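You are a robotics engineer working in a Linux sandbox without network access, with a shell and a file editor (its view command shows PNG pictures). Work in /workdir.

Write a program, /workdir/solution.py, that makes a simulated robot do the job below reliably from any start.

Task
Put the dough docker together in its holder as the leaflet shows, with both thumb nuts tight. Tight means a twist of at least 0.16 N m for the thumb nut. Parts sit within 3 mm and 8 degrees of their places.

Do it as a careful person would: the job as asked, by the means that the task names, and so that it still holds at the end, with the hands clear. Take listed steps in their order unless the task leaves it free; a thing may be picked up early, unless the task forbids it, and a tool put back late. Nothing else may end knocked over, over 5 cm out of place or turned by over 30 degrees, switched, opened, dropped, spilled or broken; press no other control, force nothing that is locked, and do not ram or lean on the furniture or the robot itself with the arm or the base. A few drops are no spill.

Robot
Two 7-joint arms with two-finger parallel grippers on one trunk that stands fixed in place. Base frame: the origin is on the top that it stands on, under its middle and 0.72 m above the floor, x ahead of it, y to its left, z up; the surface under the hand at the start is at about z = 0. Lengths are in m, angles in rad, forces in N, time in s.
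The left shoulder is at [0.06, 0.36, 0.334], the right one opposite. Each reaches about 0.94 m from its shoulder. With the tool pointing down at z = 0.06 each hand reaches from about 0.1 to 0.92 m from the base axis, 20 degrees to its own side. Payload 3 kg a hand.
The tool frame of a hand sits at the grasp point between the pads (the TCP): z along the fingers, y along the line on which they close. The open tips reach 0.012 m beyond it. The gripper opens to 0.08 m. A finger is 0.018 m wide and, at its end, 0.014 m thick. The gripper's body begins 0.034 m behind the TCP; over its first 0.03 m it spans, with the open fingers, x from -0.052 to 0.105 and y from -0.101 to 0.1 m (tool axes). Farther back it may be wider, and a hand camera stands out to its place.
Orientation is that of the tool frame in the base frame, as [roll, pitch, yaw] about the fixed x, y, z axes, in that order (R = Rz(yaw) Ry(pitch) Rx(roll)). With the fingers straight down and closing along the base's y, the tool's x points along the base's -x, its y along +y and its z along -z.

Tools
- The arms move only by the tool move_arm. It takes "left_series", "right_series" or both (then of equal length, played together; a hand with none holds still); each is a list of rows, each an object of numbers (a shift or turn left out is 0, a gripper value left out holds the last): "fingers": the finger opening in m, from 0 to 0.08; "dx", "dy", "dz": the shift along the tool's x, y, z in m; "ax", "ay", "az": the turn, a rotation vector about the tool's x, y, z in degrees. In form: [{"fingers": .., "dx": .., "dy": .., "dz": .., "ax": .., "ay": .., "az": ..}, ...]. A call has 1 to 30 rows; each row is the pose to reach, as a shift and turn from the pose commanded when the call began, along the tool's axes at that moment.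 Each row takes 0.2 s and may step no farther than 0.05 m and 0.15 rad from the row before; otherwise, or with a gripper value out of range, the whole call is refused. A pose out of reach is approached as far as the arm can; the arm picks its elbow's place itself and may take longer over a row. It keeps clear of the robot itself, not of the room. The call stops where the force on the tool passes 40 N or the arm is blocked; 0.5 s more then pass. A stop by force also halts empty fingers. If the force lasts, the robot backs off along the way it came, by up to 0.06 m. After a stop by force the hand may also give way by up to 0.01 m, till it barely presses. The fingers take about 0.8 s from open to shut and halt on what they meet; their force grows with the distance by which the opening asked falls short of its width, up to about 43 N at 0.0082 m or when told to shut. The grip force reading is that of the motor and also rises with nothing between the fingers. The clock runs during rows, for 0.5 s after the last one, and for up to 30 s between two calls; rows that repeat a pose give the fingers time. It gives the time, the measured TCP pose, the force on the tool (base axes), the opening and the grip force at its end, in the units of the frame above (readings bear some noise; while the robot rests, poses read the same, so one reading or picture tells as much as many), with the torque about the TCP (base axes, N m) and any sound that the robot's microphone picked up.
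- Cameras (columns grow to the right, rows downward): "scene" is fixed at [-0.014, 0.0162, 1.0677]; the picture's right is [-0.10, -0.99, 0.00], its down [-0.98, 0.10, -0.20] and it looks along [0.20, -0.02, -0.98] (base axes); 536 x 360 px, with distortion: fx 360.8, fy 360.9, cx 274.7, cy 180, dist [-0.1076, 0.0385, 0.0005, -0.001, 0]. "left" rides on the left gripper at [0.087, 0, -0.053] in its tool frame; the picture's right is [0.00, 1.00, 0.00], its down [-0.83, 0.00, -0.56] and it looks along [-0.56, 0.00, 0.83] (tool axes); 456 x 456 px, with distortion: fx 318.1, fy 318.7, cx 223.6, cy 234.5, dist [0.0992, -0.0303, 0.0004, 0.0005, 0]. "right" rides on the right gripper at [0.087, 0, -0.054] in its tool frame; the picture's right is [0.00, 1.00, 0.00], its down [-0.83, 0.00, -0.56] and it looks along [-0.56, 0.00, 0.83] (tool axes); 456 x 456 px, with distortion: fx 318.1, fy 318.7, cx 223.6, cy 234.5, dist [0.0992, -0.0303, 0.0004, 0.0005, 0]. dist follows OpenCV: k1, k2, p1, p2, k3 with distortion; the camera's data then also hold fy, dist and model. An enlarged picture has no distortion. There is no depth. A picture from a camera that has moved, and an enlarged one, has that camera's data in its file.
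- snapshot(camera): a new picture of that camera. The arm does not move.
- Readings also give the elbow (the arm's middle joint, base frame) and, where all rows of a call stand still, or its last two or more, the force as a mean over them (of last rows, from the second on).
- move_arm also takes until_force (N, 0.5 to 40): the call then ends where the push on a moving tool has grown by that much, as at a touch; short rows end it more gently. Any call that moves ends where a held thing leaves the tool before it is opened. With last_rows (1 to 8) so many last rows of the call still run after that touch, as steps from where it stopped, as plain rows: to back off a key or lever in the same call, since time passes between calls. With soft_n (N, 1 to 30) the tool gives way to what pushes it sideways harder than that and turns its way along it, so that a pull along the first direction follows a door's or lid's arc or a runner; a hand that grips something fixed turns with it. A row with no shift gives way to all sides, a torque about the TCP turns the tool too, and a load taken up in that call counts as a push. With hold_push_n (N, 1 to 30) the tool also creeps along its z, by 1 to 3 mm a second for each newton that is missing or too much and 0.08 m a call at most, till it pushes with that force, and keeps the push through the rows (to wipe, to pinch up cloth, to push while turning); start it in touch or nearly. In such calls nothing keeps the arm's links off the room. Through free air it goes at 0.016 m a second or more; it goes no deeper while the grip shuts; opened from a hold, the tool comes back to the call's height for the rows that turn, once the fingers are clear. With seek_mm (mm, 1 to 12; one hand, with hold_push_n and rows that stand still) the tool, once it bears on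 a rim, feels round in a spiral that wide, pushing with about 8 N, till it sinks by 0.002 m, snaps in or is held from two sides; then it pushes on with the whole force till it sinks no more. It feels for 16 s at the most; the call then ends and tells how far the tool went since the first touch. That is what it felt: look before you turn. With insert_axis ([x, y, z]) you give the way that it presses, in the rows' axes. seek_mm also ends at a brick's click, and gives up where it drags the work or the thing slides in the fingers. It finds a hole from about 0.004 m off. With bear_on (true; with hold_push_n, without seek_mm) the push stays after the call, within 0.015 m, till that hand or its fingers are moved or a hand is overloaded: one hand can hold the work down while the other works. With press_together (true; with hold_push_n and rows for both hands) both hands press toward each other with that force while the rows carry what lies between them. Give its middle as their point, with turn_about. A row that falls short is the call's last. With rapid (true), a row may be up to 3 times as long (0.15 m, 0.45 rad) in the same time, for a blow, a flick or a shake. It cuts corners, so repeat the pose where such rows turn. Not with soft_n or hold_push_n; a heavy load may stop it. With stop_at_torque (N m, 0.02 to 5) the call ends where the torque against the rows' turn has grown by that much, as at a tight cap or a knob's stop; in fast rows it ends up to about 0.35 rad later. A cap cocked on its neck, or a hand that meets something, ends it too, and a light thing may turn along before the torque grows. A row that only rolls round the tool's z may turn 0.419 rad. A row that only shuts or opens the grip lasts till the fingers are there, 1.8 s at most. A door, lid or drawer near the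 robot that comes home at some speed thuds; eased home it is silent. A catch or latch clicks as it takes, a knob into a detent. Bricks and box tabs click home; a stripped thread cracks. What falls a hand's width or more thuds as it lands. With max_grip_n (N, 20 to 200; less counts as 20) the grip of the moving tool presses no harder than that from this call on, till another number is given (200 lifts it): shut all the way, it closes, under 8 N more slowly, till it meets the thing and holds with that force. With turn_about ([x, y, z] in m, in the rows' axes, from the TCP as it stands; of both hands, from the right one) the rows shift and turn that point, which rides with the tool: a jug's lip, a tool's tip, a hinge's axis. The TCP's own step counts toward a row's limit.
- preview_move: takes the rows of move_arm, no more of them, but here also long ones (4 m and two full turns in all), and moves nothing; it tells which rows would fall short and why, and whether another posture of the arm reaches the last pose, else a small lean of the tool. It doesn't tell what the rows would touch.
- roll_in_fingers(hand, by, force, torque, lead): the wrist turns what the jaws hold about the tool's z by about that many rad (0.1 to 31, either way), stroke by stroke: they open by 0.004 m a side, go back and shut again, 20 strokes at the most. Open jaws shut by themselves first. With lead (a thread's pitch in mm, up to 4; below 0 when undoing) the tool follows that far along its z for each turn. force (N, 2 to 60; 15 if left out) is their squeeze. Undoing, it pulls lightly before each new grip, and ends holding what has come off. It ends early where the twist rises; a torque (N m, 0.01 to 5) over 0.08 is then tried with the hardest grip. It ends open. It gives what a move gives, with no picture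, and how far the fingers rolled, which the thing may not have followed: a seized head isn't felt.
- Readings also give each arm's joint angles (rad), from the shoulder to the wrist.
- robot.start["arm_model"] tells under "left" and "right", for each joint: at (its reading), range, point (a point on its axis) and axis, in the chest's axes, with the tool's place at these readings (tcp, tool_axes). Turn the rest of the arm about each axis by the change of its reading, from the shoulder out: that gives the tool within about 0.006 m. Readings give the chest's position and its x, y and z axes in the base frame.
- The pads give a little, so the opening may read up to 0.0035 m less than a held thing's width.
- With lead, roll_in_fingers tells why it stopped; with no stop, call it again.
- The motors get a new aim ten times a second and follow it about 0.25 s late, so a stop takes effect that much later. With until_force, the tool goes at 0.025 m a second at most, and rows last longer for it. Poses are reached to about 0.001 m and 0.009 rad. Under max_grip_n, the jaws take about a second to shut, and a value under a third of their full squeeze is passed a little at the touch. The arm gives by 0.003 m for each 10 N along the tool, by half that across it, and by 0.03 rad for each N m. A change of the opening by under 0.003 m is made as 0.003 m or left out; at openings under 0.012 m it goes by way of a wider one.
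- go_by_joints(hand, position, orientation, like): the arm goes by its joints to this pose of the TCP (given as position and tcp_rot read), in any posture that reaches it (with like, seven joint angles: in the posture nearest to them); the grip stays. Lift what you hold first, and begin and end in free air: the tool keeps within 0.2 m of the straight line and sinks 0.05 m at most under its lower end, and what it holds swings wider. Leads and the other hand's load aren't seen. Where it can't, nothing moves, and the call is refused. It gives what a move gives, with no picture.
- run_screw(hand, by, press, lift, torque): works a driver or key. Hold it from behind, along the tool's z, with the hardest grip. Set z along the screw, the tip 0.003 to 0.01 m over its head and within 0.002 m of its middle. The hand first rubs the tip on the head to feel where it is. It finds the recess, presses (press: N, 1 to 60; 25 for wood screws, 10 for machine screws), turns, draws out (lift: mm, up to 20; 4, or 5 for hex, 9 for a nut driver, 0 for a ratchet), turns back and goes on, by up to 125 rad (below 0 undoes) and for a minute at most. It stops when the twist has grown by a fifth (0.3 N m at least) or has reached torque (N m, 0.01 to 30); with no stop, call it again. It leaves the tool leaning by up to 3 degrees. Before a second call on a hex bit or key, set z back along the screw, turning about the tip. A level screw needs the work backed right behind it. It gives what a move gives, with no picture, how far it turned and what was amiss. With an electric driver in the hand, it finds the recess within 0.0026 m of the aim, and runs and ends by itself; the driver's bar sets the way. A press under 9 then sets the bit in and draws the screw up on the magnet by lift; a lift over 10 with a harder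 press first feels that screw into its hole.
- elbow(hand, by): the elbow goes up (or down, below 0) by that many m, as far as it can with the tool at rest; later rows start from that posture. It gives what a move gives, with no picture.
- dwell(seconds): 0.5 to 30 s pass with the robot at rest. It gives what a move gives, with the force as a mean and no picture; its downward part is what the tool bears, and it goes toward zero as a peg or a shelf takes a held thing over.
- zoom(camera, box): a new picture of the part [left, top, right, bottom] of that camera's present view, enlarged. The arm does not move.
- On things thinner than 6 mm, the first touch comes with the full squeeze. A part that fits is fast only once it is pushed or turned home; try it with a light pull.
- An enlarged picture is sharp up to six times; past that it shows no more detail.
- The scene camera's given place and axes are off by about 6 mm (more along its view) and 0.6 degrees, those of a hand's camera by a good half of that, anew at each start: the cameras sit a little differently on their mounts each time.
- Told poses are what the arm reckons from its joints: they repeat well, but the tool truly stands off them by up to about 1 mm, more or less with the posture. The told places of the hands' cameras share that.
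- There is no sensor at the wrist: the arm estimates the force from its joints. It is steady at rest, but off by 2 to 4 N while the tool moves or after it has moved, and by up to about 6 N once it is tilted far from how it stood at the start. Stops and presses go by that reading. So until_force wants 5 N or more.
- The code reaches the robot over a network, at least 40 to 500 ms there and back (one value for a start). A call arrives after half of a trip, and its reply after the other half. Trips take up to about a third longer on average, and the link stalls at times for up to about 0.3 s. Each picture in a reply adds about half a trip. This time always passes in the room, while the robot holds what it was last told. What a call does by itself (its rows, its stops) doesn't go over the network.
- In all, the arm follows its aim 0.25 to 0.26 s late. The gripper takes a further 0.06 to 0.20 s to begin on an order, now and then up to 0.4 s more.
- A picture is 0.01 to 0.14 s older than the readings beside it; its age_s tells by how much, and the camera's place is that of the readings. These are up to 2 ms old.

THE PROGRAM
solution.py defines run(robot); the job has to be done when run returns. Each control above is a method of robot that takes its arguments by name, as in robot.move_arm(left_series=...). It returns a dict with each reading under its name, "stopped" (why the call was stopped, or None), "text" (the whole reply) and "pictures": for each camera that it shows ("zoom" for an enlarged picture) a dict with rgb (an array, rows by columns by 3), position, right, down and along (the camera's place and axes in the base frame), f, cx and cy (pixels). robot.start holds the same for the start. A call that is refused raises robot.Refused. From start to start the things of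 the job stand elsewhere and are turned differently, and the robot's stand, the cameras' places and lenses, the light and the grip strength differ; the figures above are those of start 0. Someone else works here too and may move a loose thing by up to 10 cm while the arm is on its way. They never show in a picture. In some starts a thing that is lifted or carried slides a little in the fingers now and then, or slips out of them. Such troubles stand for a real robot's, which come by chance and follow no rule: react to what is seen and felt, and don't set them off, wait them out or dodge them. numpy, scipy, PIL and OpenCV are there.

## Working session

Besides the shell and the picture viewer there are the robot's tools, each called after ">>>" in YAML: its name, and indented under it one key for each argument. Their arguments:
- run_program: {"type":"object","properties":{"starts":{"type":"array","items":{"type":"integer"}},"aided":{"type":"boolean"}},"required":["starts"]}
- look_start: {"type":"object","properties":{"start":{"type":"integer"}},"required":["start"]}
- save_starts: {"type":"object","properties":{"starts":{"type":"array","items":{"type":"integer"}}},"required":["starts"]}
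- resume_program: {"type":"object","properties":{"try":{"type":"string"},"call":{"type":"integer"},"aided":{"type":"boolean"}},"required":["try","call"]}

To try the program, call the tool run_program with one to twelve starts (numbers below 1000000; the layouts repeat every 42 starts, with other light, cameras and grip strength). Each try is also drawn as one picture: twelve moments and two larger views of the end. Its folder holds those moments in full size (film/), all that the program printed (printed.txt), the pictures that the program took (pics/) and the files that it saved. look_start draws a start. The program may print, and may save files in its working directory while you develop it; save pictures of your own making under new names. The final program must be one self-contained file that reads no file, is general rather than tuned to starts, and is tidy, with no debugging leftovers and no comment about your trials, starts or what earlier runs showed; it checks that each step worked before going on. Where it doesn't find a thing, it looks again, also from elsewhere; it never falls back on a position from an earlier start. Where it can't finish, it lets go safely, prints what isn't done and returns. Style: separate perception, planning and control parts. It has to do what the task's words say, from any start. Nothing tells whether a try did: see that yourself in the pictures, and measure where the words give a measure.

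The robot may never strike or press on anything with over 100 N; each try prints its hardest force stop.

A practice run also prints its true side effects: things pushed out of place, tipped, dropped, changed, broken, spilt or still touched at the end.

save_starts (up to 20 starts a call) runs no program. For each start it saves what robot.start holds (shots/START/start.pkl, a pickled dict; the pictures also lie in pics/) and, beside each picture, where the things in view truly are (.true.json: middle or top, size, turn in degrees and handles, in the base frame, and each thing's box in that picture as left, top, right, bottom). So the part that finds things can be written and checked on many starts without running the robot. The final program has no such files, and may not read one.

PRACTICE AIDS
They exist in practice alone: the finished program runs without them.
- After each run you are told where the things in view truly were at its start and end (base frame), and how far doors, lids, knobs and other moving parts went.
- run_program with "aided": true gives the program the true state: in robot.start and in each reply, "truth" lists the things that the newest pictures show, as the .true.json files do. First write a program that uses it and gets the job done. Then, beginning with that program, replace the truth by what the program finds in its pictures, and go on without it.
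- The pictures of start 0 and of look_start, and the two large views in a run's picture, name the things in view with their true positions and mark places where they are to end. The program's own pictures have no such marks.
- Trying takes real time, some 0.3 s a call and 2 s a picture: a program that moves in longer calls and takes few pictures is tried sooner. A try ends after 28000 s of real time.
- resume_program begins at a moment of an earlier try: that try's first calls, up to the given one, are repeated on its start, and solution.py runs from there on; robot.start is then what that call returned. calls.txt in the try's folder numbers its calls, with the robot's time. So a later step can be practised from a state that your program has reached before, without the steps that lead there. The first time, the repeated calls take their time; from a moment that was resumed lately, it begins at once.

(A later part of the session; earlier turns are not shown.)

```bash
cd /workdir; cat src/c_vision.py src/d_survey.py
```

```text
# ======================================================================================
# Perception: pictures, and fitting a shape to one
# ======================================================================================

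class View:
    """An undistorted picture of a hand camera; `mount` corrects the camera's told pose."""

    def __init__(self, picture, mount):
        self.image = np.sqrt(np.asarray(picture["rgb"], np.float32) / 255 + 0.01)
        self.f = float(picture["f"])
        self.centre = np.array([picture["cx"], picture["cy"]], float)
        u, _, v = np.linalg.svd(np.c_[picture["right"], picture["down"], picture["along"]])
        self.told = Pose(picture["position"], u @ v)
        self.camera = self.told @ mount
        self.size = np.array(self.image.shape[1::-1])
        self._slopes = {}

    def project(self, points, camera=None):
        local = (camera or self.camera).inverse() @ points
        return self.centre + self.f * local[..., :2] / np.maximum(local[..., 2:], 1e-3)

    def pixel_size(self, point):
        return (self.camera.inverse() @ point)[2] / self.f

    def inside(self, pixels, border=2):
        return np.all((pixels >= border) & (pixels <= self.size - 1 - border), axis=-1)

    def rays(self, pixels):
        flat = (np.asarray(pixels, float) - self.centre) / self.f
        return np.concatenate([flat, np.ones_like(flat[..., :1])], axis=-1) @ self.camera.R.T

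    def on_level(self, pixels, z):
        """Where the sight lines of pixels meet the level plane at height z."""
        rays = self.rays(pixels)
        return self.camera.t + rays * (z - self.camera.t[2]) / rays[..., 2:]

    def plane_map(self, z):
        """The homography from (x, y) on the level plane at height z to pixels."""
        lens = np.array([[self.f, 0, self.centre[0]], [0, self.f, self.centre[1]], [0, 0, 1]])
        world = self.camera.inverse()
        return lens @ np.c_[world.R[:, :2], world @ (z * UP)]

    @cached_property
    def tints(self):
        """Redness, blueness and brightness of each pixel as logarithms, against those of the grey top."""
        logs = 2 * np.log(cv2.GaussianBlur(self.image, (0, 0), 0.7))
        tints = np.dstack([logs[..., 0] - logs[..., 1], logs[..., 2] - logs[..., 1], logs.mean(axis=2)])
        some = tints[::4, ::4].reshape(-1, 3)
        chroma = np.hypot(some[:, 0], some[:, 1])
        return tints - np.median(some[chroma <= np.quantile(chroma, 0.7)], axis=0)

    def slopes(self, blur):
        if blur not in self._slopes:
            self._slopes[blur] = Slopes(self.image, blur)
        return self._slopes[blur]


def sample(image, pixels):
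    pixels = np.asarray(pixels, np.float32).reshape(len(pixels), -1, 2)
    return cv2.remap(image, pixels, None, cv2.INTER_LINEAR, borderMode=cv2.BORDER_CONSTANT)


class Slopes:
    """The colour gradients of a picture.

    `field` holds each pixel's edge direction as a doubled angle, near unit length on any clear
    edge and near zero in grain, so that it depends on neither light nor the sign of the contrast.
    """

    def __init__(self, image, blur, valid=None):
        smooth = cv2.GaussianBlur(image, (0, 0), blur)
        self.dx, self.dy = (cv2.Scharr(smooth, cv2.CV_32F, *order, scale=blur / 32) for order in ((1, 0), (0, 1)))
        xx, yy, xy = ((a * b).sum(axis=2) for a, b in ((self.dx, self.dx), (self.dy, self.dy), (self.dx, self.dy)))
        energy = xx + yy
        self.grain = 8 * float(np.quantile(energy if valid is None else energy[valid], 0.3)) + 2e-5
        self.field = np.dstack([xx - yy, 2 * xy]) / (energy + self.grain)[..., None]

    def agreement(self, pixels, normals):
        """How well the picture's edges run like a model's: 1 at best, about 0 by chance."""
        return (sample(self.field, pixels)[:, 0] * doubled(normals)).sum(axis=1)

    def nearest_edges(self, pixels, normals, reach):
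        """For each point, the offset of the likeliest edge along its normal, and a weight."""
        steps = np.arange(-np.ceil(reach) - 1, np.ceil(reach) + 2)
        probes = pixels[:, None] + steps[:, None] * normals[:, None]
        dx, dy = sample(self.dx, probes), sample(self.dy, probes)
        nx, ny = normals[:, 0, None, None], normals[:, 1, None, None]
        across, along = ((dx * nx + dy * ny) ** 2).sum(axis=2), ((dy * nx - dx * ny) ** 2).sum(axis=2)
        before, here, after = (np.sqrt(across[:, i:len(steps) - 2 + i]) for i in range(3))
        clear = (across / (across + 4 * along + self.grain))[:, 1:-1] * ((here >= before) & (here > after))
        best = np.argmax(clear * here ** 0.3 * np.exp(-0.5 * (steps[1:-1] / (0.6 * reach)) ** 2), axis=1)
        before, here, after, weight = (a[np.arange(len(best)), best] for a in (before, here, after, clear))
        fraction = 0.5 * (after - before) / np.maximum(2 * here - before - after, 1e-9)
        return steps[1:-1][best] + np.clip(fraction, -0.5, 0.5), weight


def doubled(normals):
    return np.c_[normals[:, 0] ** 2 - normals[:, 1] ** 2, 2 * normals[:, 0] * normals[:, 1]]


def outline(view, shape, pose):
    """The shape's edge points in the picture: their places in space, pixels and unit normals."""
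    points, tangents = shape.edges(pose.inverse() @ view.camera.t)
    points, tangents = pose @ points, tangents @ pose.R.T
    pixels = view.project(points)
    along = view.project(points + 1e-4 * tangents) - pixels
    normals = along[:, ::-1] * (-1, 1) / (np.linalg.norm(along, axis=1, keepdims=True) + 1e-12)
    return points, pixels, normals


def match_map(field, pixels, normals, anchor):
    """The mean agreement of an outline, for its anchor put on each pixel of an edge field."""
    offsets = pixels - anchor
    low = np.minimum(np.floor(offsets.min(axis=0)), 0).astype(int)
    size = np.maximum(np.floor(offsets.max(axis=0)), 0).astype(int) - low + 2
    corner = np.floor(offsets).astype(int)
    part = offsets - corner
    kernel = np.zeros((size[1], size[0], 2), np.float32)
    for step in ((0, 0), (0, 1), (1, 0), (1, 1)):
        share = np.prod(np.where(step, part, 1 - part), axis=1, keepdims=True)
        column, row = (corner + step - low).T
        np.add.at(kernel, (row, column), share * doubled(normals) / len(pixels))
    return sum(cv2.filter2D(np.ascontiguousarray(field[..., i]), -1, kernel[..., i], anchor=tuple((-low).tolist()),
                            borderType=cv2.BORDER_CONSTANT) for i in range(2))


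@dataclass
class Fit:
    pose: Pose
    score: float


def fit_score(view, shape, pose, blur=1.5):
    _, pixels, normals = outline(view, shape, pose)
    return float(view.slopes(blur).agreement(pixels, normals).mean())


def refine(view, shape, pose, prior, spread, reaches=(6, 4, 3, 2, 2), blur=1.5):
    """Draws a pose onto the picture's edges; `spread` (3 shifts, 3 turns) ties it to `prior`."""
    for reach in reaches:
        points, pixels, normals = outline(view, shape, pose)
        offsets, weights = view.slopes(blur).nearest_edges(pixels, normals, reach)
        weights = weights * view.inside(pixels, reach + 2) * 40 / len(points)
        moves = [np.broadcast_to(axis, points.shape) for axis in np.eye(3)]
        moves += [np.cross(axis, points - pose.t) for axis in np.eye(3)]
        jacobian = np.array([((view.project(points + 1e-5 * m) - pixels) * normals).sum(axis=1) for m in moves]).T / 1e-5
        drift = np.r_[pose.t - prior.t, turn_vector(pose.R @ prior.R.T)]
        stiffness = np.diag(np.asarray(spread, float) ** -2)
        step = np.zeros(6)
        for _ in range(4):
            trust = weights / (1 + ((offsets - jacobian @ step) / (0.35 * reach)) ** 2)
            weighted = jacobian.T * trust
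            step = np.linalg.solve(weighted @ jacobian + stiffness, weighted @ offsets - stiffness @ drift)
        pose = pose.turned(step[3:]).shifted(step[:3])
    return Fit(pose, fit_score(view, shape, pose, blur))


def locate(view, shape, guesses, radius, spread, tries=3):
    """The best fit of a shape within `radius` (level, as seen) of any of the guessed poses."""
    pixel = view.pixel_size(guesses[0].t)
    shrink = int(np.clip(round(0.25 * MM / pixel), 1, 3))
    field = Slopes(cv2.resize(view.image, None, fx=1 / shrink, fy=1 / shrink, interpolation=cv2.INTER_AREA), 1.0).field
    grid = np.dstack(np.meshgrid(np.arange(field.shape[1]), np.arange(field.shape[0]))) * shrink + (shrink - 1) / 2
    starts = []
    for guess in guesses:
        _, pixels, normals = outline(view, shape, guess)
        anchor = view.project(guess.t)
        scores = match_map(field, pixels / shrink, normals, anchor / shrink)
        scores[np.linalg.norm(grid - anchor, axis=2) > radius / pixel + shrink] = -1
        peaks = (scores == cv2.dilate(scores, np.ones((3, 3), np.uint8))) & (scores > max(0.75 * scores.max(), -1))
        starts += [(score, guess, spot) for score, spot in zip(scores[peaks], grid[peaks])]
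    fits = [Fit(guesses[0], -1.0)]
    for _, guess, spot in sorted(starts, key=lambda start: -start[0])[:tries]:
        moved = Pose(view.on_level(spot, guess.t[2]), guess.R)
        fits.append(refine(view, shape, moved, moved, spread))
    return max(fits, key=lambda fit: fit.score)


def calibrate(views, frames):
    """The mount of a camera and the frame's pose, from single fits of the frame in several views."""
    marks = np.array([[x, 0, z] for x in (0, STUD_SPAN) for z in (0, -Stud.LENGTH)]) * MM
    seen = [view.project(frame @ marks) for view, frame in zip(views, frames)]

    def poses(x):
        return Pose(x[:3], turn(x[3:6])), frames[0].turned(x[9:]).shifted(x[6:9])

    def misses(x):
        mount, frame = poses(x)
        off = [(view.project(frame @ marks, view.told @ mount) - pixels).ravel() * view.pixel_size(frame.t) / (0.2 * MM)
               for view, pixels in zip(views, seen)]
        return np.concatenate(off + [x[:3] / (4 * MM), x[3:6] / (0.4 * DEG)])

    solved = least_squares(misses, np.zeros(12), loss="soft_l1", x_scale=1e-3)
    return *poses(solved.x), 0.2 * MM * float(np.median(np.abs(solved.fun[:-6])))


# ======================================================================================
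# Perception: what lies and stands on the top
# ======================================================================================

@dataclass(eq=False)
class Part:
    kind: str
    pose: Pose
    score: float

    @property
    def shape(self):
        return SHAPES[self.kind]


def past_fingers(view):
    """The mask of the pixels that the open fingers leave free."""
    columns, rows = np.meshgrid(*((np.arange(n) - c) / view.f for n, c in zip(view.size, view.centre)))
    return (rows < 0.23) | ((np.abs(columns) < 0.28) & (rows < 0.5))


def looks_like(view, kind, pose):
    """Whether a part at this pose has the colour of its kind, and a dark hole."""
    shape = SHAPES[kind]
    hole = np.array([shape.half * MM if kind == "plate" else 0.0, 0.0, 0.0])
    face = view.project(pose @ (hole + circle(8.7, 0)[0] * MM))
    red, blue, bright = np.median(sample(view.tints, face)[:, 0], axis=0)
    rim, inside = (np.median(sample(view.image, pixels).max(axis=2))
                   for pixels in (face, view.project(pose @ (hole + circle(0.5 * shape.bore, 0)[0] * MM))))
    if kind == "spacer":
        return red > 0.4 and blue > -0.45
    if kind == "collar":
        return blue < -0.3 and 0.03 < red < -0.55 * blue
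    darkest = {"wheel": -0.1, "nut": -0.9, "plate": -3.0}[kind]
    return np.hypot(red, blue) < 0.2 and bright > darkest and inside < 0.93 * rim


class Plan:
    """A wide view redrawn as seen from straight above, true to scale on the level plane at height z."""
    STEP = 1.4 * MM

    def __init__(self, view, z):
        self.z = z
        height = view.camera.t[2] - z
        rays = view.rays([(u, v) for u in (0, view.size[0]) for v in (0, view.centre[1] + 0.5 * view.f)])
        corners = np.clip(rays[:, :2] / np.maximum(-rays[:, 2:], 1e-3), -1.1, 1.1) * height + view.camera.t[:2]
        self.corner = corners.min(axis=0)
        self.count = tuple((np.ptp(corners, axis=0) / self.STEP + 8).astype(int).tolist())
        cells = np.array([[self.STEP, 0, self.corner[0]], [0, self.STEP, self.corner[1]], [0, 0, 1]])
        self.to_pixels = view.plane_map(z) @ cells
        self.valid = cv2.erode(self.redraw(past_fingers(view).astype(np.float32)), np.ones((5, 5), np.uint8)) > 0.99
        blur = 0.4 * self.STEP * view.f / height
        image = cv2.GaussianBlur(view.image, (0, 0), blur) if blur > 0.6 else view.image
        self.field = Slopes(self.redraw(image), 0.8, self.valid).field * self.valid[..., None]

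    def redraw(self, image):
        return cv2.warpPerspective(image, self.to_pixels, self.count, flags=cv2.WARP_INVERSE_MAP | cv2.INTER_LINEAR)

    def matches(self, shape, least=0.3):
        """The poses at which the edges look like the shape's from above."""
        points, tangents = shape.edges(UP)
        maps = np.array([match_map(self.field, (turned @ points)[:, :2] / self.STEP,
                                   (turned @ np.cross(tangents, UP))[:, :2], np.zeros(2))
                         for turned in (upright(np.zeros(3), yaw) for yaw in shape.yaws)])
        best = maps.max(axis=0)
        peaks = np.argwhere((best > least) & self.valid & (best == cv2.dilate(best, np.ones((11, 11), np.uint8))))
        return [upright([*(self.corner + self.STEP * np.array([column, row])), self.z],
                        shape.yaws[maps[:, row, column].argmax()]) for row, column in peaks]


LYING = (5 * MM, 5 * MM, 0.4 * MM, 0.003, 0.003, 0.1)


def overlap(one, other):
    """Whether two sightings cannot be two parts that lie side by side."""
    return gap(other, one.pose.t[None])[0] < 0.5 * one.shape.radius * MM


def gap(part, points):
    """The level distances of points from a part's outline, below zero inside it."""
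    local = np.abs(part.pose.inverse() @ np.c_[points[:, :2], np.full(len(points), part.pose.t[2])]) / MM
    reach = Wheel.REACH if part.kind == "wheel" else part.shape.radius
    return (np.hypot(np.maximum(0, local[:, 0] - (Plate.half if part.kind == "plate" else 0)), local[:, 1]) - reach) * MM


def best_apart(parts):
    """The best of the sightings that leave each other room."""
    kept = []
    for part in sorted(parts, key=lambda part: -part.score):
        if not any(overlap(part, other) or overlap(other, part) for other in kept):
            kept.append(part)
    return kept


def parts_in(view):
    """The parts that seem to lie flat on the top in one wide view."""
    plans, found = {}, []
    for kind, shape in SHAPES.items():
        z = shape.height * MM
        plans[z] = plans.get(z) or Plan(view, z)
        for pose in plans[z].matches(shape):
            if looks_like(view, kind, pose):
                fit = refine(view, shape, pose, pose, LYING, reaches=(2, 1.5), blur=0.8)
                found.append(Part(kind, fit.pose, fit.score / shape.usual_score))
    return best_apart(part for part in found if part.score > 0.55)


def parts_in_all(views):
    """The parts that several wide views agree on; a score is the mean over a part's three best views."""
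    sightings = [part for view in views for part in parts_in(view)]
    merged = []
    for part in best_apart(sightings):
        scores = sorted(other.score for other in sightings
                        if other.kind == part.kind and np.linalg.norm(other.pose.t - part.pose.t) < 5 * MM)
        merged.append(Part(part.kind, part.pose, sum(scores[-3:]) / 3))
    return [part for part in merged if part.score > 0.28]


class Grid:
    """Square cells over the part of the top that the arms reach."""
    LOW, HIGH = np.array([-0.16, -0.72]), np.array([0.92, 0.72])

    def __init__(self, step):
        self.step = step
        self.count = tuple(np.ceil((self.HIGH - self.LOW) / step).astype(int).tolist())
        self.to_top = np.array([[step, 0, self.LOW[0]], [0, step, self.LOW[1]], [0, 0, 1]])
        self.cells = self.LOW + step * np.dstack(np.meshgrid(*map(np.arange, self.count)))

    def redraw(self, view, image, z):
        """An image of a view as it falls on the cells of the level plane at height z."""
        ahead = view.camera.inverse() @ np.dstack([self.cells, np.full(self.cells.shape[:2], z)])
        return (ahead[..., 2] > 0) * cv2.warpPerspective(image.astype(np.float32), view.plane_map(z) @ self.to_top,
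                                                        self.count, flags=cv2.WARP_INVERSE_MAP | cv2.INTER_LINEAR)


HOLDER = ((-0.044, 0.206), 0.039)
SLOT = ((-0.014, 0.066), 0.014)
TIP_HEIGHT = 0.164


def within(points, box, margin=0.0):
    (back, front), half = box
    return (points[..., 0] > back - margin) & (points[..., 0] < front + margin) & (np.abs(points[..., 1]) < half + margin)


def find_holder(views):
    """A rough pose of the frame, from the holder's long patch of wood with the slot at one end."""
    grid = Grid(4 * MM)
    wood, seen = 0.0, 0.0
    for view in views:
        red, blue = view.tints[..., 0], view.tints[..., 1]
        free = past_fingers(view)
        wood += grid.redraw(view, free & (red > 0.18) & (blue < -0.18) & (red < -1.6 * blue), 0.018)
        seen += grid.redraw(view, free, 0.018)
    wood = ((wood / np.maximum(seen, 1)) ** 2).astype(np.float32)
    around = grid.step * np.dstack(np.meshgrid(*[np.arange(-60, 61)] * 2, 0)).reshape(121, 121, 3)
    best = Fit(Pose(), -1.0)
    for yaw in np.arange(0, 360, 3) * DEG:
        local = around @ turn(yaw * UP)
        slot = within(local, SLOT)
        board = within(local, HOLDER) & ~slot
        rim = within(local, HOLDER, 0.016) & ~within(local, HOLDER)
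        pattern = board / board.sum() - 0.7 * rim / rim.sum() - 0.3 * slot / slot.sum()
        _, score, _, (column, row) = cv2.minMaxLoc(cv2.filter2D(wood, -1, pattern, borderType=cv2.BORDER_CONSTANT))
        if score > best.score:
            best = Fit(upright([*grid.cells[row, column], TIP_HEIGHT], yaw), score)
    return best


def raised_points(views):
    """Points on whatever stands above the top, by sweeping level planes through views taken side by side."""
    def patch(image):
        return cv2.blur(image, (7, 7))

    first, others = views[0], views[1:]
    greys = [cv2.GaussianBlur(view.image.mean(axis=2), (0, 0), 0.8) for view in views]
    mean = patch(greys[0])
    spread = np.maximum(patch(greys[0] ** 2) - mean ** 2, 0)
    grain = 4 * np.quantile(spread, 0.2) + 2e-5
    eye = first.camera.t[2]
    levels = eye - 1 / np.linspace(1 / (eye + 0.03), 1 / (eye - 0.29), 100)
    free = past_fingers(first).astype(np.float32)
    likeness = np.ones((len(levels), *mean.shape), np.float32)
    for alike, z in zip(likeness, levels):
        for view, grey in zip(others, greys[1:]):
            shift = view.plane_map(z) @ np.linalg.inv(first.plane_map(z))
            moved, there = (cv2.warpPerspective(image, shift, mean.shape[::-1], flags=cv2.WARP_INVERSE_MAP | cv2.INTER_LINEAR)
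                            for image in (grey, free))
            moved_mean = patch(moved)
            shared = patch(moved * greys[0]) - moved_mean * mean
            np.minimum(alike, (patch(there) > 0.99) * 2 * shared / (spread + patch(moved ** 2) - moved_mean ** 2 + grain), out=alike)
    level, best = likeness.argmax(axis=0), likeness.max(axis=0)
    likeness[np.abs(np.arange(len(levels))[:, None, None] - level) <= 3] = 0
    sure = (best > 0.8) & (1 - likeness.max(axis=0) > 2 * (1 - best)) & (patch(free) > 0.99) & (level < len(levels) - 1)
    steady = np.where(sure, 16 * (level + 10), 0).astype(np.int16)
    cv2.filterSpeckles(steady, 0, 40, 16)
    rows, columns = np.nonzero((steady > 0) & (levels[level] > 0.028))
    return first.on_level(np.c_[columns, rows], levels[level[rows, columns]][:, None])
```

```bash
cd /workdir; cat src/e_plan.py
```

```text
# ======================================================================================
# Planning: the arms, the room they have, and the choice of a grasp
# ======================================================================================

class ArmModel:
    """The kinematics of one arm, for many postures at once."""
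    EASY = np.array([0.0, 0.2, 0.0, 2.2, 0.0, 0.8, -0.6])

    def __init__(self, start, side):
        model = start["arm_model"][side]
        chest = Pose(start["chest position"], np.transpose(start["chest axes"]))
        self.rest, self.limits = np.array(model["at"]), np.array(model["range"]).T
        self.points = chest @ model["point"]
        self.axes = np.array([axis / np.linalg.norm(axis) for axis in np.array(model["axis"]) @ chest.R.T])
        self.tool = chest @ Pose(model["tcp"], Rotation.from_matrix(np.transpose(model["tool_axes"])).as_matrix())

    def forward(self, angles):
        """The tool's positions and axes, and each joint's point and axis."""
        R, t = np.tile(np.eye(3), (len(angles), 1, 1)), np.zeros((len(angles), 3))
        points, axes = [], []
        for point, axis, change in zip(self.points, self.axes, (angles - self.rest).T):
            points.append(R @ point + t)
            axes.append(R @ axis)
            R = R @ Rotation.from_rotvec(np.outer(change, axis)).as_matrix()
            t = points[-1] - R @ point
        return R @ self.tool.t + t, R @ self.tool.R, np.stack(points, 1), np.stack(axes, 1)

    def facing(self, poses):
        """Easy postures that face the poses and have the wrist rolled for them."""
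        angles = np.tile(self.EASY, (len(poses), 1))
        ahead = np.array([pose.t for pose in poses]) - self.points[0]
        angles[:, 0] = np.arctan2(ahead[:, 1], ahead[:, 0]) * self.axes[0, 2]
        _, R, _, axes = self.forward(angles)
        roll = np.array([heading(pose) - heading(Pose(R=now)) for pose, now in zip(poses, R)]) * np.sign(axes[:, 6, 2])
        middle = self.limits[:, 6].mean()
        angles[:, 6] = np.clip(middle + wrap(angles[:, 6] + roll - middle), *self.limits[:, 6])
        return angles

    def solve(self, poses, seeds=None):
        """Joint angles for the poses, and how far they stay from their stops (below 0: out of reach)."""
        seeds = self.facing(poses) if seeds is None else np.broadcast_to(seeds, (len(poses), 7))
        goal_t, goal_R = np.array([pose.t for pose in poses]), np.array([pose.R for pose in poses])
        angles = seeds.copy()
        for count in range(50):
            t, R, points, axes = self.forward(angles)
            error = np.c_[goal_t - t, 0.3 * turn_vector(goal_R @ R.transpose(0, 2, 1))]
            jacobian = np.concatenate([np.cross(axes, t[:, None] - points), 0.3 * axes], axis=2).transpose(0, 2, 1)
            inverse = np.linalg.solve(jacobian @ jacobian.transpose(0, 2, 1) + 1e-4 * np.eye(6), jacobian).transpose(0, 2, 1)
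            wish = 0.5 * (np.clip(angles, self.limits[0] + 0.4, self.limits[1] - 0.4) - angles) + 0.04 * (seeds - angles)
            wish *= count < 42
            step = wish + np.einsum("nij,nj->ni", inverse, error - np.einsum("nij,nj->ni", jacobian, wish))
            angles = np.clip(angles + step / np.maximum(1, np.abs(step).max(axis=1, keepdims=True) / 0.3), *self.limits)
        margin = np.minimum(angles - self.limits[0], self.limits[1] - angles).min(axis=1)
        return angles, np.where(np.linalg.norm(error, axis=1) < MM, margin, -1.0)

    def forearm(self, angles):
        """Balls (centres, radii) that cover the arm from the elbow to the wrist."""
        _, R, points, axes = self.forward(angles)
        elbow, wrist, side = points[:, 3], points[:, 4], points[:, 4] - 0.075 * axes[:, 5]
        knuckle = points[:, 6] - 0.107 * R[:, :, 2]
        centres = [elbow, 0.7 * elbow + 0.3 * wrist, 0.45 * elbow + 0.55 * wrist, 0.25 * elbow + 0.75 * side,
                   side, wrist, (wrist + knuckle) / 2, knuckle]
        return np.stack(centres, 1), np.array([0.11, 0.08, 0.07, 0.055, 0.056, 0.056, 0.056, 0.056])

    def whole(self, angles):
        """Balls that cover the arm in one posture from its shoulder to its hand."""
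        t, _, points, axes = (found[0] for found in self.forward(angles[None]))
        centres, radii = self.forearm(angles[None])
        shoulder = [points[1] + s * out * axes[1] - drop * UP for s in (-1, 1) for out, drop in ((0.07, 0), (0.035, 0.08))]
        upper = [points[1] + share * (points[3] - points[1]) for share in (0.3, 0.6)]
        return np.vstack([centres[0], shoulder, upper, (t + points[6]) / 2]), np.r_[radii, [0.06] * 4, 0.08, 0.08, 0.12]


def lattice(xs, ys, zs, step=0.011):
    """Points on the level layers `zs` of a box."""
    spans = (np.linspace(low, high, int(np.ceil((high - low) / step)) + 1) for low, high in (xs, ys))
    return np.stack(np.meshgrid(*spans, zs), axis=-1).reshape(-1, 3)


FINGER_TIP = 0.012
HAND_BODY = np.vstack([lattice((-0.022, 0.022), (-0.101, 0.101), (-0.034, -0.08)),
                       lattice((-0.03, 0.03), (-0.095, 0.095), (-0.115,), 0.02),
                       lattice((-0.052, -0.03), (-0.016, 0.016), (-0.042, -0.08)),
                       lattice((0.075, 0.098), (-0.013, 0.013), (-0.047,)),
                       lattice((0.03, 0.111), (-0.013, 0.013), (-0.067,), 0.014),
                       circle(45, -105)[0][::3] * MM, circle(45, -150)[0][::3] * MM])


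def finger_points(opening):
    one = np.vstack([lattice((-0.009, 0.009), (0, 0.014), (FINGER_TIP, 0.002), 0.007),
                     lattice((-0.011, 0.011), (0, 0.026), (-0.014,), 0.013)]) + (0, opening / 2, 0)
    return np.vstack([one, one * (1, -1, 1)])


@dataclass
class Block:
    """A box with rounded corners that stands on the top."""
    pose: Pose
    half: tuple
    radius: float
    top: float

    def distance(self, points):
        local = np.abs((points[..., :2] - self.pose.t[:2]) @ turn(self.pose.yaw * UP)[:2, :2])
        beside = np.linalg.norm(np.maximum(local - self.half, 0), axis=-1) - self.radius
        above = points[..., 2] - self.top
        return np.hypot(np.maximum(beside, 0), np.maximum(above, 0)) + np.minimum(np.maximum(beside, above), 0)


def block_of(part):
    reach = (Wheel.REACH if part.kind == "wheel" else part.shape.radius) * MM
    return Block(part.pose, (Plate.half * MM * (part.kind == "plate"), 0.0), reach, part.pose.t[2])


def holder_blocks(frame, stack_top):
    """The holder with its rails and handle rest, and the frame with what is on its axle."""
    def block(back, front, half, radius, top):
        return Block(frame @ Pose([(back + front) / 2, 0, 0]), ((front - back) / 2, half), radius, top)

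    tip, span = frame.t[2], STUD_SPAN * MM
    return [block(*HOLDER[0], HOLDER[1], 0, 0.011), block(HOLDER[0][0], 0.09, HOLDER[1], 0, 0.022),
            block(0.139, 0.164, 0.027, 0, 0.092), block(span, 0.19, 0, 0.016, 0.098),
            block(0, 0, 0, 0.005, tip), block(span, span, 0, 0.009, tip),
            block(0, 0, 0, Wheel.REACH * MM, min(stack_top, tip - 0.029)),
            block(0, span, 0, 0.014, stack_top * (stack_top > tip - 0.015))]


def robot_blocks(models):
    """The trunk's foot and bracket, its pole, and the columns under the shoulders."""
    columns = [Block(Pose(model.points[0]), (0, 0), radius, top)
               for model in models for radius, top in ((0.076, 0.07), (0.06, 0.33))]
    return columns + [Block(Pose(), (0, 0), 0.054, 0.055), Block(Pose([-0.03, 0, 0]), (0.078, 0.026), 0, 0.112),
                      Block(Pose([-0.07, 0, 0]), (0.04, 0), 0.022, 1.0)]


def columns_under(points, known, step=6 * MM):
    """Fills the space under raised points, leaving out specks and the blocks that are known anyway."""
    points = points[np.min([block.distance(points) for block in known], axis=0) > 0.02]
    cells, counts = np.unique(np.round(points / step), axis=0, return_counts=True)
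    tree = cKDTree(cells)
    cells = cells[np.array([counts[near].sum() for near in tree.query_ball_point(cells, 2.5)]) >= 45]
    filled = [cell - (0, 0, drop) for cell in cells for drop in range(int(cell[2]))]
    return np.unique(np.reshape(filled + [(0, 0, -1000)], (-1, 3)), axis=0) * step


class Room:
    """What the hands must keep clear of."""
    FAR = 0.06

    def __init__(self, blocks, columns, balls):
        self.blocks, self.columns, self.balls = blocks, columns, balls

    def distance(self, points):
        flat = points.reshape(-1, 3)
        nearest = np.minimum(self.columns.query(flat, distance_upper_bound=2 * self.FAR)[0] - 3 * MM, 2 * self.FAR)
        middle = flat.mean(axis=0)
        reach = np.linalg.norm(flat - middle, axis=1).max() + 2 * self.FAR
        for block in self.blocks:
            if block.distance(middle) < reach:
                nearest = np.minimum(nearest, block.distance(flat))
        for centre, radius in zip(*self.balls):
            if np.linalg.norm(centre - middle) - radius < reach:
                nearest = np.minimum(nearest, np.linalg.norm(flat - centre, axis=1) - radius)
        return nearest.reshape(points.shape[:-1])

    def around(self, poses, points):
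        """For each tool pose, the least room around points that ride with the tool."""
        return self.distance(np.array([pose @ points for pose in poses])).min(axis=1)

    def around_arm(self, model, angles):
        centres, radii = model.forearm(angles)
        return (self.distance(centres[:, 2:]) - radii[2:]).min(axis=1)


TRAVEL_HEIGHT = 0.28
WIDTHS = {"collar": 0.025, "spacer": 0.022, "wheel": 0.057, "plate": 0.028, "nut": 0.026}
SPARE_OPENING = 0.012


@dataclass
class Reach:
    """A tool pose near the top, with the posture in which the arm comes to rest above it."""
    side: str
    pose: Pose
    angles: np.ndarray
    cost: float


def backed_off(pose, height):
    """The pose drawn back along the fingers until it is at this height."""
    return pose.shifted(pose.R[:, 2] * (height - pose.t[2]) / pose.R[2, 2])


def shortfall(have, want):
    return np.maximum(0, 1 - have / want) ** 2


def rate_reaches(side, model, room, poses, opening):
    """The poses that the arm can come down to with room to spare, each with a cost."""
    fingers = room.around(poses, finger_points(opening))
    body = np.min([room.around([backed_off(pose, pose.t[2] + rise) for pose in poses], HAND_BODY)
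                   for rise in (0, 0.15, 0.26)], axis=0)
    free = np.flatnonzero((fingers > 1 * MM) & (body > 3 * MM))
    if not len(free):
        return []
    poses = [poses[i] for i in free]
    low, low_margin = model.solve(poses)
    high, high_margin = model.solve([backed_off(pose, TRAVEL_HEIGHT) for pose in poses], low)
    margin = np.minimum(low_margin, high_margin)
    arm = np.minimum(room.around_arm(model, low), room.around_arm(model, high))
    costs = (shortfall(fingers[free], 0.008) + 2 * shortfall(body[free], 0.025) + 2 * shortfall(arm, 0.03)
             + 1.5 * shortfall(margin, 0.35) + 0.06 * np.abs([heading(pose) for pose in poses]))
    return [Reach(side, pose, angles, cost) for pose, angles, cost, ok
            in zip(poses, high, costs, (margin > 0.04) & (arm > 0)) if ok]


def tips_at(point, yaw, tilt, height):
    """The tool pose whose fingertips are over a point, with their lowest edge at this height."""
    R = pointing_down(yaw, tilt)
    on_pad = np.array([0.008 * min(0, np.sin(tilt)), 0, 0.008])
    return Pose(point - R @ on_pad, R).at_height(height + FINGER_TIP * np.cos(tilt) + 0.009 * abs(np.sin(tilt)))


def grasp_pose(part, yaw, tilt):
    return tips_at(part.pose.t, yaw, tilt, 0.005 if part.kind == "nut" else 0.0015)


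def grasp_yaws(part):
    """A wheel is taken by two pins on each side, and the plate across its width."""
    if part.kind == "wheel":
        return part.pose.yaw + (np.arange(12) + 0.5) * Wheel.PITCH
    if part.kind == "plate":
        return part.pose.yaw + np.arange(2) * np.pi
    return np.arange(24) * np.pi / 12


def plan_grasps(part, models, rooms):
    """Ways to take a part. The hand is tilted only where an upright one is cramped."""
    grasps = []
    for tilts, extra in (((0,), 0.0), ((14,), 0.35), ((-25, -18, -10, 30), 0.9)):
        if not any(grasp.cost < extra for grasp in grasps):
            poses = [grasp_pose(part, yaw, tilt * DEG) for yaw in grasp_yaws(part) for tilt in tilts]
            for side in rooms:
                for grasp in rate_reaches(side, models[side], rooms[side], poses, WIDTHS[part.kind] + SPARE_OPENING):
                    grasp.cost += extra + 0.4 * abs(tilt_of(grasp.pose))
                    grasps.append(grasp)
    return grasps


def rim_of(part):
    """Points round a part that lies flat."""
    block = block_of(part)
    ends = [circle(block.radius / MM, 0, x / MM)[0][::4] for x in np.linspace(-1, 1, 5) * block.half[0]]
    return part.pose @ (np.vstack(ends) * MM - 4 * MM * UP)


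def plan_slides(part, models, rooms):
    """Ways to slide a part out into the open under the closed fingertips: (reach, shift) pairs."""
    room = next(iter(rooms.values()))
    shifts = [length * np.array([np.cos(a), np.sin(a), 0]) for a in np.arange(16) * np.pi / 8 for length in (0.04, 0.07)]
    passing = np.array([room.distance(rim_of(part) + np.linspace(0.25, 1, 4)[:, None, None] * shift).min() for shift in shifts])
    openness = room.distance(np.array([part.pose.t + shift for shift in shifts]) + 0.05 * UP)
    poses = [tips_at(part.pose.t, yaw, tilt * DEG, part.pose.t[2])
             for yaw in np.arange(24) * np.pi / 12 for tilt in (0, -14, -28, 25)]
    reaches = [reach for side in rooms for reach in rate_reaches(side, models[side], rooms[side], poses, 0.0)]
    slides = []
    for reach in sorted(reaches, key=lambda reach: reach.cost + abs(tilt_of(reach.pose)))[:6]:
        for shift, least, gain in zip(shifts, passing, openness):
            way = [reach.pose.shifted(share * shift) for share in (0.3, 0.6, 1)]
            if rooms[reach.side].around(way, HAND_BODY).min() > 3 * MM and models[reach.side].solve(way, reach.angles)[1].min() > 0.04:
                slides.append((reach.cost + abs(tilt_of(reach.pose)) + shortfall(least, 0.004) - 30 * gain, reach, shift))
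    return [slide[1:] for slide in sorted(slides, key=lambda slide: slide[0])]


def plan_rest(kind, side, model, room, tool):
    """An open place on the top where a hand can put down what it holds, its axes kept as they are."""
    spots = lattice((0.15, 0.55), (-0.36, 0.36), (0.005,), 0.02)
    reach = {"wheel": 0.029, "plate": 0.04}.get(kind, 0.013)
    costs = (2 * shortfall(room.distance(spots) - reach, 0.04) + 3 * shortfall(room.distance(spots + 0.05 * UP), 0.12)
             + 0.3 * np.linalg.norm(spots[:, :2] - tool.t[:2], axis=1))
    best = np.argsort(costs)[:60]
    rests = [(costs[i] + rest.cost, rest) for i in best[room.distance(spots[best]) > reach + 0.008]
             for rest in rate_reaches(side, model, room, [Pose(spots[i] + 0.01 * UP, tool.R)], WIDTHS[kind] + SPARE_OPENING)]
    return min(rests, key=lambda rest: rest[0])[1] if rests else None


def deepest_over_studs(tool, frame):
    """The lowest height of the tool at which the hand's body still clears the tips of both studs."""
    body = tool @ HAND_BODY
    tips = frame @ np.array([[0, 0, 0], [STUD_SPAN * MM, 0, 0]])
    over = np.linalg.norm(body[:, None, :2] - tips[:, :2], axis=2).min(axis=1) < 0.014
    return frame.t[2] + 0.006 - np.min(body[over, 2] - tool.t[2], initial=0.034)
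```

```bash
cd /workdir; cat src/f_control.py; cat devtail.py build.py
```

```text
# ======================================================================================
# Control: one arm with its gripper and camera
# ======================================================================================

class GaveUp(Exception):
    """A step could not be done; the text says what is the matter."""


class Hand:
    OPEN = 0.08
    SOFT_GRIP, HARD_GRIP = 20, 42

    def __init__(self, robot, side):
        self.robot, self.side = robot, side
        self.model = ArmModel(robot.start, side)
        self.lens = robot.start["pictures"][side]
        self.mount, self.tip_height = Pose(), TIP_HEIGHT
        self.read(robot.start)
        self.camera = self.pose.inverse() @ View(self.lens, Pose()).told
        outward = 1 if side == "left" else -1
        shoulder = self.model.points[0] * (1, 1, 0)
        self.ready = Pose(shoulder + (0.36, 0, 0.42), pointing_down(0))
        self.parking = Pose(shoulder + (0.16, 0.34 * outward, 0.48), pointing_down(65 * DEG * outward))
        self.parked_balls = self.model.whole(self.model.solve([self.parking])[0][0])

    def read(self, reply):
        def reading(name):
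            return np.array(reply[f"{self.side}_{name}"], float)

        self.pose = Pose(reading("position"), Rotation.from_euler("xyz", reading("tcp_rot")).as_matrix())
        self.angles, self.width = reading("joint angles"), float(reading("grip_width"))
        self.moment = float(reading("moment")[2])
        self.stopped = reply.get("stopped")

    def is_at(self, pose, near=3 * MM, aligned=2 * DEG):
        return (np.linalg.norm(pose.t - self.pose.t) < near
                and np.linalg.norm(turn_vector(pose.R @ self.pose.R.T)) < aligned)

    def play(self, rows, **options):
        rows = [{key: float(value) for key, value in row.items()} for row in rows]
        self.read(self.robot.move_arm(**{f"{self.side}_series": rows}, **options))

    def move(self, *poses, opening=None, step=0.045, **options):
        """Goes through the poses along straight lines. Returns whether it came to the last."""
        start, rows = self.pose.inverse(), []
        for here, there in zip((self.pose, *poses), poses):
            swing = turn_vector(there.R @ here.R.T)
            count = int(max(np.linalg.norm(there.t - here.t) / step, np.linalg.norm(swing) / 0.14)) + 1
            for share in np.arange(1, count + 1) / count:
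                row = start @ here.turned(share * swing).shifted(share * (there.t - here.t))
                rows.append(dict(zip(("dx", "dy", "dz", "ax", "ay", "az"), np.r_[row.t, turn_vector(row.R) / DEG])))
        self.play([row if opening is None else {**row, "fingers": opening} for row in rows[:30]], **options)
        if len(rows) > 30 and not self.stopped:
            return self.move(poses[-1], opening=opening, step=step, **options)
        return not self.stopped and self.is_at(poses[-1])

    def feel(self, *poses, force=8):
        """Like `move`, but slowly, and ends at a touch."""
        return self.move(*poses, step=0.005, until_force=force)

    def rise(self, height, opening=None):
        """Draws back along the fingers to at least this height."""
        if self.pose.t[2] < height - 5 * MM:
            self.move(backed_off(self.pose, height), opening=opening)

    def swing(self, pose, like=None):
        like = self.model.solve([pose])[0][0] if like is None else like
        try:
            self.read(self.robot.go_by_joints(hand=self.side, position=pose.t.tolist(), like=like.tolist(),
                                              orientation=Rotation.from_matrix(pose.R).as_euler("xyz").tolist()))
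        except self.robot.Refused:
            return False
        return True

    def travel(self, pose, like=None):
        """Goes high over the top to a pose, by way of the ready pose if need be. Returns whether it is there."""
        self.rise(TRAVEL_HEIGHT)
        if not self.swing(pose, like) and not (self.swing(self.ready) and self.swing(pose, like)):
            return False
        return self.is_at(pose, 0.01, 5 * DEG)

    def park(self):
        if not self.is_at(self.parking, 0.03, 10 * DEG) and not self.travel(self.parking):
            raise GaveUp(f"the {self.side} arm cannot get out of the way")

    def grip(self, force=SOFT_GRIP):
        self.play([{"fingers": 0.0}], max_grip_n=force)

    def open(self, opening=OPEN):
        self.play([{"fingers": opening}])

    def holds(self, kind):
        return -6 * MM < self.width - WIDTHS[kind] < 3 * MM

    def room_to_roll(self):
        """How far the wrist can roll back and forth, forth being clockwise as seen from above."""
        _, R, _, axes = self.model.forward(self.angles[None])
        return np.sort((self.model.limits[:, 6] + (0.35, -0.35) - self.angles[6]) * np.sign(axes[0, 6] @ R[0, :, 2]))

    def roll(self, angle, step=0.4, lead=0.0, press=0.0, **options):
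        """Rolls about the fingers' axis and follows a thread of this lead."""
        count = int(abs(angle) / step) + 1
        self.play([{"az": share / DEG, "dz": press + lead * share / (2 * np.pi)}
                   for share in angle * np.arange(1, count + 1) / count], **options)

    def let_go_twist(self, opening):
        """Opens, and tells the twist that the fingers bore: the arm's bias cancels in the difference."""
        held = self.moment
        self.open(opening)
        return held - self.moment

    def zoom(self, box):
        reply = self.robot.zoom(camera=self.side, box=[int(edge) for edge in box])
        return View(reply["pictures"]["zoom"], self.mount)

    def look_wide(self):
        return self.zoom((0, 0, *self.lens["rgb"].shape[1::-1]))

    def look_at(self, point, radius):
        """An enlarged picture of the ball of this radius round a point."""
        size = self.lens["rgb"].shape[0]
        local = (self.pose @ self.camera @ self.mount).inverse() @ point
        flat = local[:2] / local[2]
        pixel = (self.lens["cx"], self.lens["cy"]) + self.lens["f"] * flat * (1 + self.lens["dist"][0] * flat @ flat)
        half = int(np.clip(self.lens["f"] * radius / local[2] * np.sqrt(1 + flat @ flat), size / 12, size / 2))
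        middle = np.clip(np.round(pixel), half, size - half)
        return self.zoom((*(middle - half), *(middle + half)))

    def aimed_at(self, point, distance, yaw, tilt):
        """The tool pose that has a point in the middle of the picture, at this distance."""
        R = pointing_down(yaw, tilt)
        return Pose(point - R @ (self.camera @ (distance * UP)), R)


# ---------------- development logging (not part of the final program) ----------------
import pickle as _pk, time as _tm, os as _os, traceback as _tb
_LOG = open("dev.log", "w"); _N = [0]; _T = [0.0]; _TRUTH = [None]
def dlog(*a):
    _LOG.write("%6.1f " % _T[0] + " ".join(str(x) for x in a) + "\n"); _LOG.flush()
def _p(pose): return "%s y%.1f l%.1f" % (np.round(pose.t * 1e3, 1).tolist(), pose.yaw / DEG, pose.lean / DEG)
def _tp(pose): return "%s h%.1f t%.1f" % (np.round(pose.t * 1e3, 1).tolist(), heading(pose) / DEG, tilt_of(pose) / DEG)
class _Spy:
    def __init__(s, robot): s._r = robot; s.start = robot.start; s.Refused = robot.Refused; s.calls = 0
    def __getattr__(s, name):
        f = getattr(s._r, name)
        def call(**kw):
            s.calls += 1
            try: r = f(**kw)
            except s.Refused as e:
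                dlog("#%d" % s.calls, name, "REFUSED", str(e)[:200]); raise
            _T[0] = r.get("time_s", _T[0]); _TRUTH[0] = r.get("truth", _TRUTH[0])
            if name != "zoom":
                h = kw.get("hand") or ("left" if "left_series" in kw else "right")
                P = Pose(r[h + "_position"], Rotation.from_euler("xyz", r[h + "_tcp_rot"]).as_matrix())
                extra = [l for l in r["text"].split("\n") if l and not l.startswith(("left", "right", "chest", "time"))]
                dlog("#%d" % s.calls, name[:4], h[0], _tp(P), "w%.1f" % (1e3 * r[h + "_grip_width"]), "F", r[h + "_wrist_force"], "Mz", r[h + "_moment"][2],
                     "q", np.round(r[h + "_joint angles"], 2).tolist(), {k: v for k, v in kw.items() if k in ("until_force", "stop_at_torque")} or "", r.get("stopped") or "", " ".join(extra)[:160])
            return r
        return call
_zoom0 = Hand.zoom
def _zoom(self, box):
    reply = self.robot.zoom(camera=self.side, box=[int(e) for e in box]); pic = reply["pictures"]["zoom"]
    v = View(pic, self.mount); v.n = self.robot.calls
    _os.makedirs("v", exist_ok=True)
    _pk.dump(dict(pic=dict(pic), mount=(self.mount.t, self.mount.R), tool=(self.pose.t, self.pose.R), truth=reply.get("truth")), open("v/%04d.pkl" % v.n, "wb"))
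    return v
Hand.zoom = _zoom
_locate0 = locate
def locate(view, shape, guesses, radius, spread, tries=3):
    fit = _locate0(view, shape, guesses, radius, spread, tries)
    name = [k for k, v in SHAPES.items() if v is shape] or [type(shape).__name__]
    g = guesses[len(guesses) // 2]
    dlog("#%d" % view.n, "fit", name[0], "%.2f" % fit.score, _p(fit.pose), "d", np.round((fit.pose.t - g.t) * 1e3, 1).tolist())
    if fit.score > getattr(view, "best", -2):
        view.best = fit.score
        im = np.ascontiguousarray((np.clip(view.image ** 2 - 0.01, 0, 1) * 255).astype(np.uint8)[:, :, ::-1])
        for p in outline(view, shape, fit.pose)[1]:
            cv2.circle(im, tuple(np.round(np.clip(p, -999, 999) * 16).astype(int).tolist()), 12, (0, 255, 0), -1, cv2.LINE_AA, 4)
        cv2.imwrite("v/%04d.jpg" % view.n, im)
    return fit
def _trace(cls, name, show=lambda *a: ""):
    f = getattr(cls, name)
    def g(self, *a, **k):
        dlog(">>", name, [x for x in a if isinstance(x, (str, int, float))])
        r = f(self, *a, **k)
        dlog("<<", name, show(self, r, *a))
        return r
    setattr(cls, name, g)
_trace(Bench, "survey", lambda s, r: "\n" + "\n".join("   %s %.2f %s" % (p.kind, p.score, _p(p.pose)) for p in s.parts))
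_trace(Bench, "calibrate_camera", lambda s, r, h: "%s %s %s frame %s" % (h.side, np.round(h.mount.t * 1e3, 2), np.round(turn_vector(h.mount.R) / DEG, 2), _p(s.frame)))
_trace(Bench, "search")
_trace(Fetcher, "best_grasp", lambda s, r, p: "%s %s -> %s" % (p.kind, _p(p.pose), r and "%s %s cost %.2f" % (r.side, _tp(r.pose), r.cost)))
_trace(Fetcher, "slide_out", lambda s, r, p: r); _trace(Fetcher, "put_down")
_trace(Assembler, "place"); _trace(Assembler, "fasten"); _trace(Assembler, "lost")
_trace(Assembler, "measure_held", lambda s, r, *a: r and "%s %s" % (np.round(r.t * 1e3, 1), np.round(r.R[:, 2], 3)))
_run0 = run
def run(robot):
    try: _run0(_Spy(robot))
    except Exception:
        dlog(_tb.format_exc()); print(_tb.format_exc()[-900:])
import glob,sys
s=''.join(open(f).read() for f in sorted(glob.glob('/workdir/src/*.py')))
if 'final' not in sys.argv:
    s+=open('/workdir/devtail.py').read()
    for a in sys.argv[1:]: s+=open(a).read()
open('/workdir/solution.py','w').write(s); compile(s,'solution.py','exec'); print(len(s.split('\n')),'lines')
```

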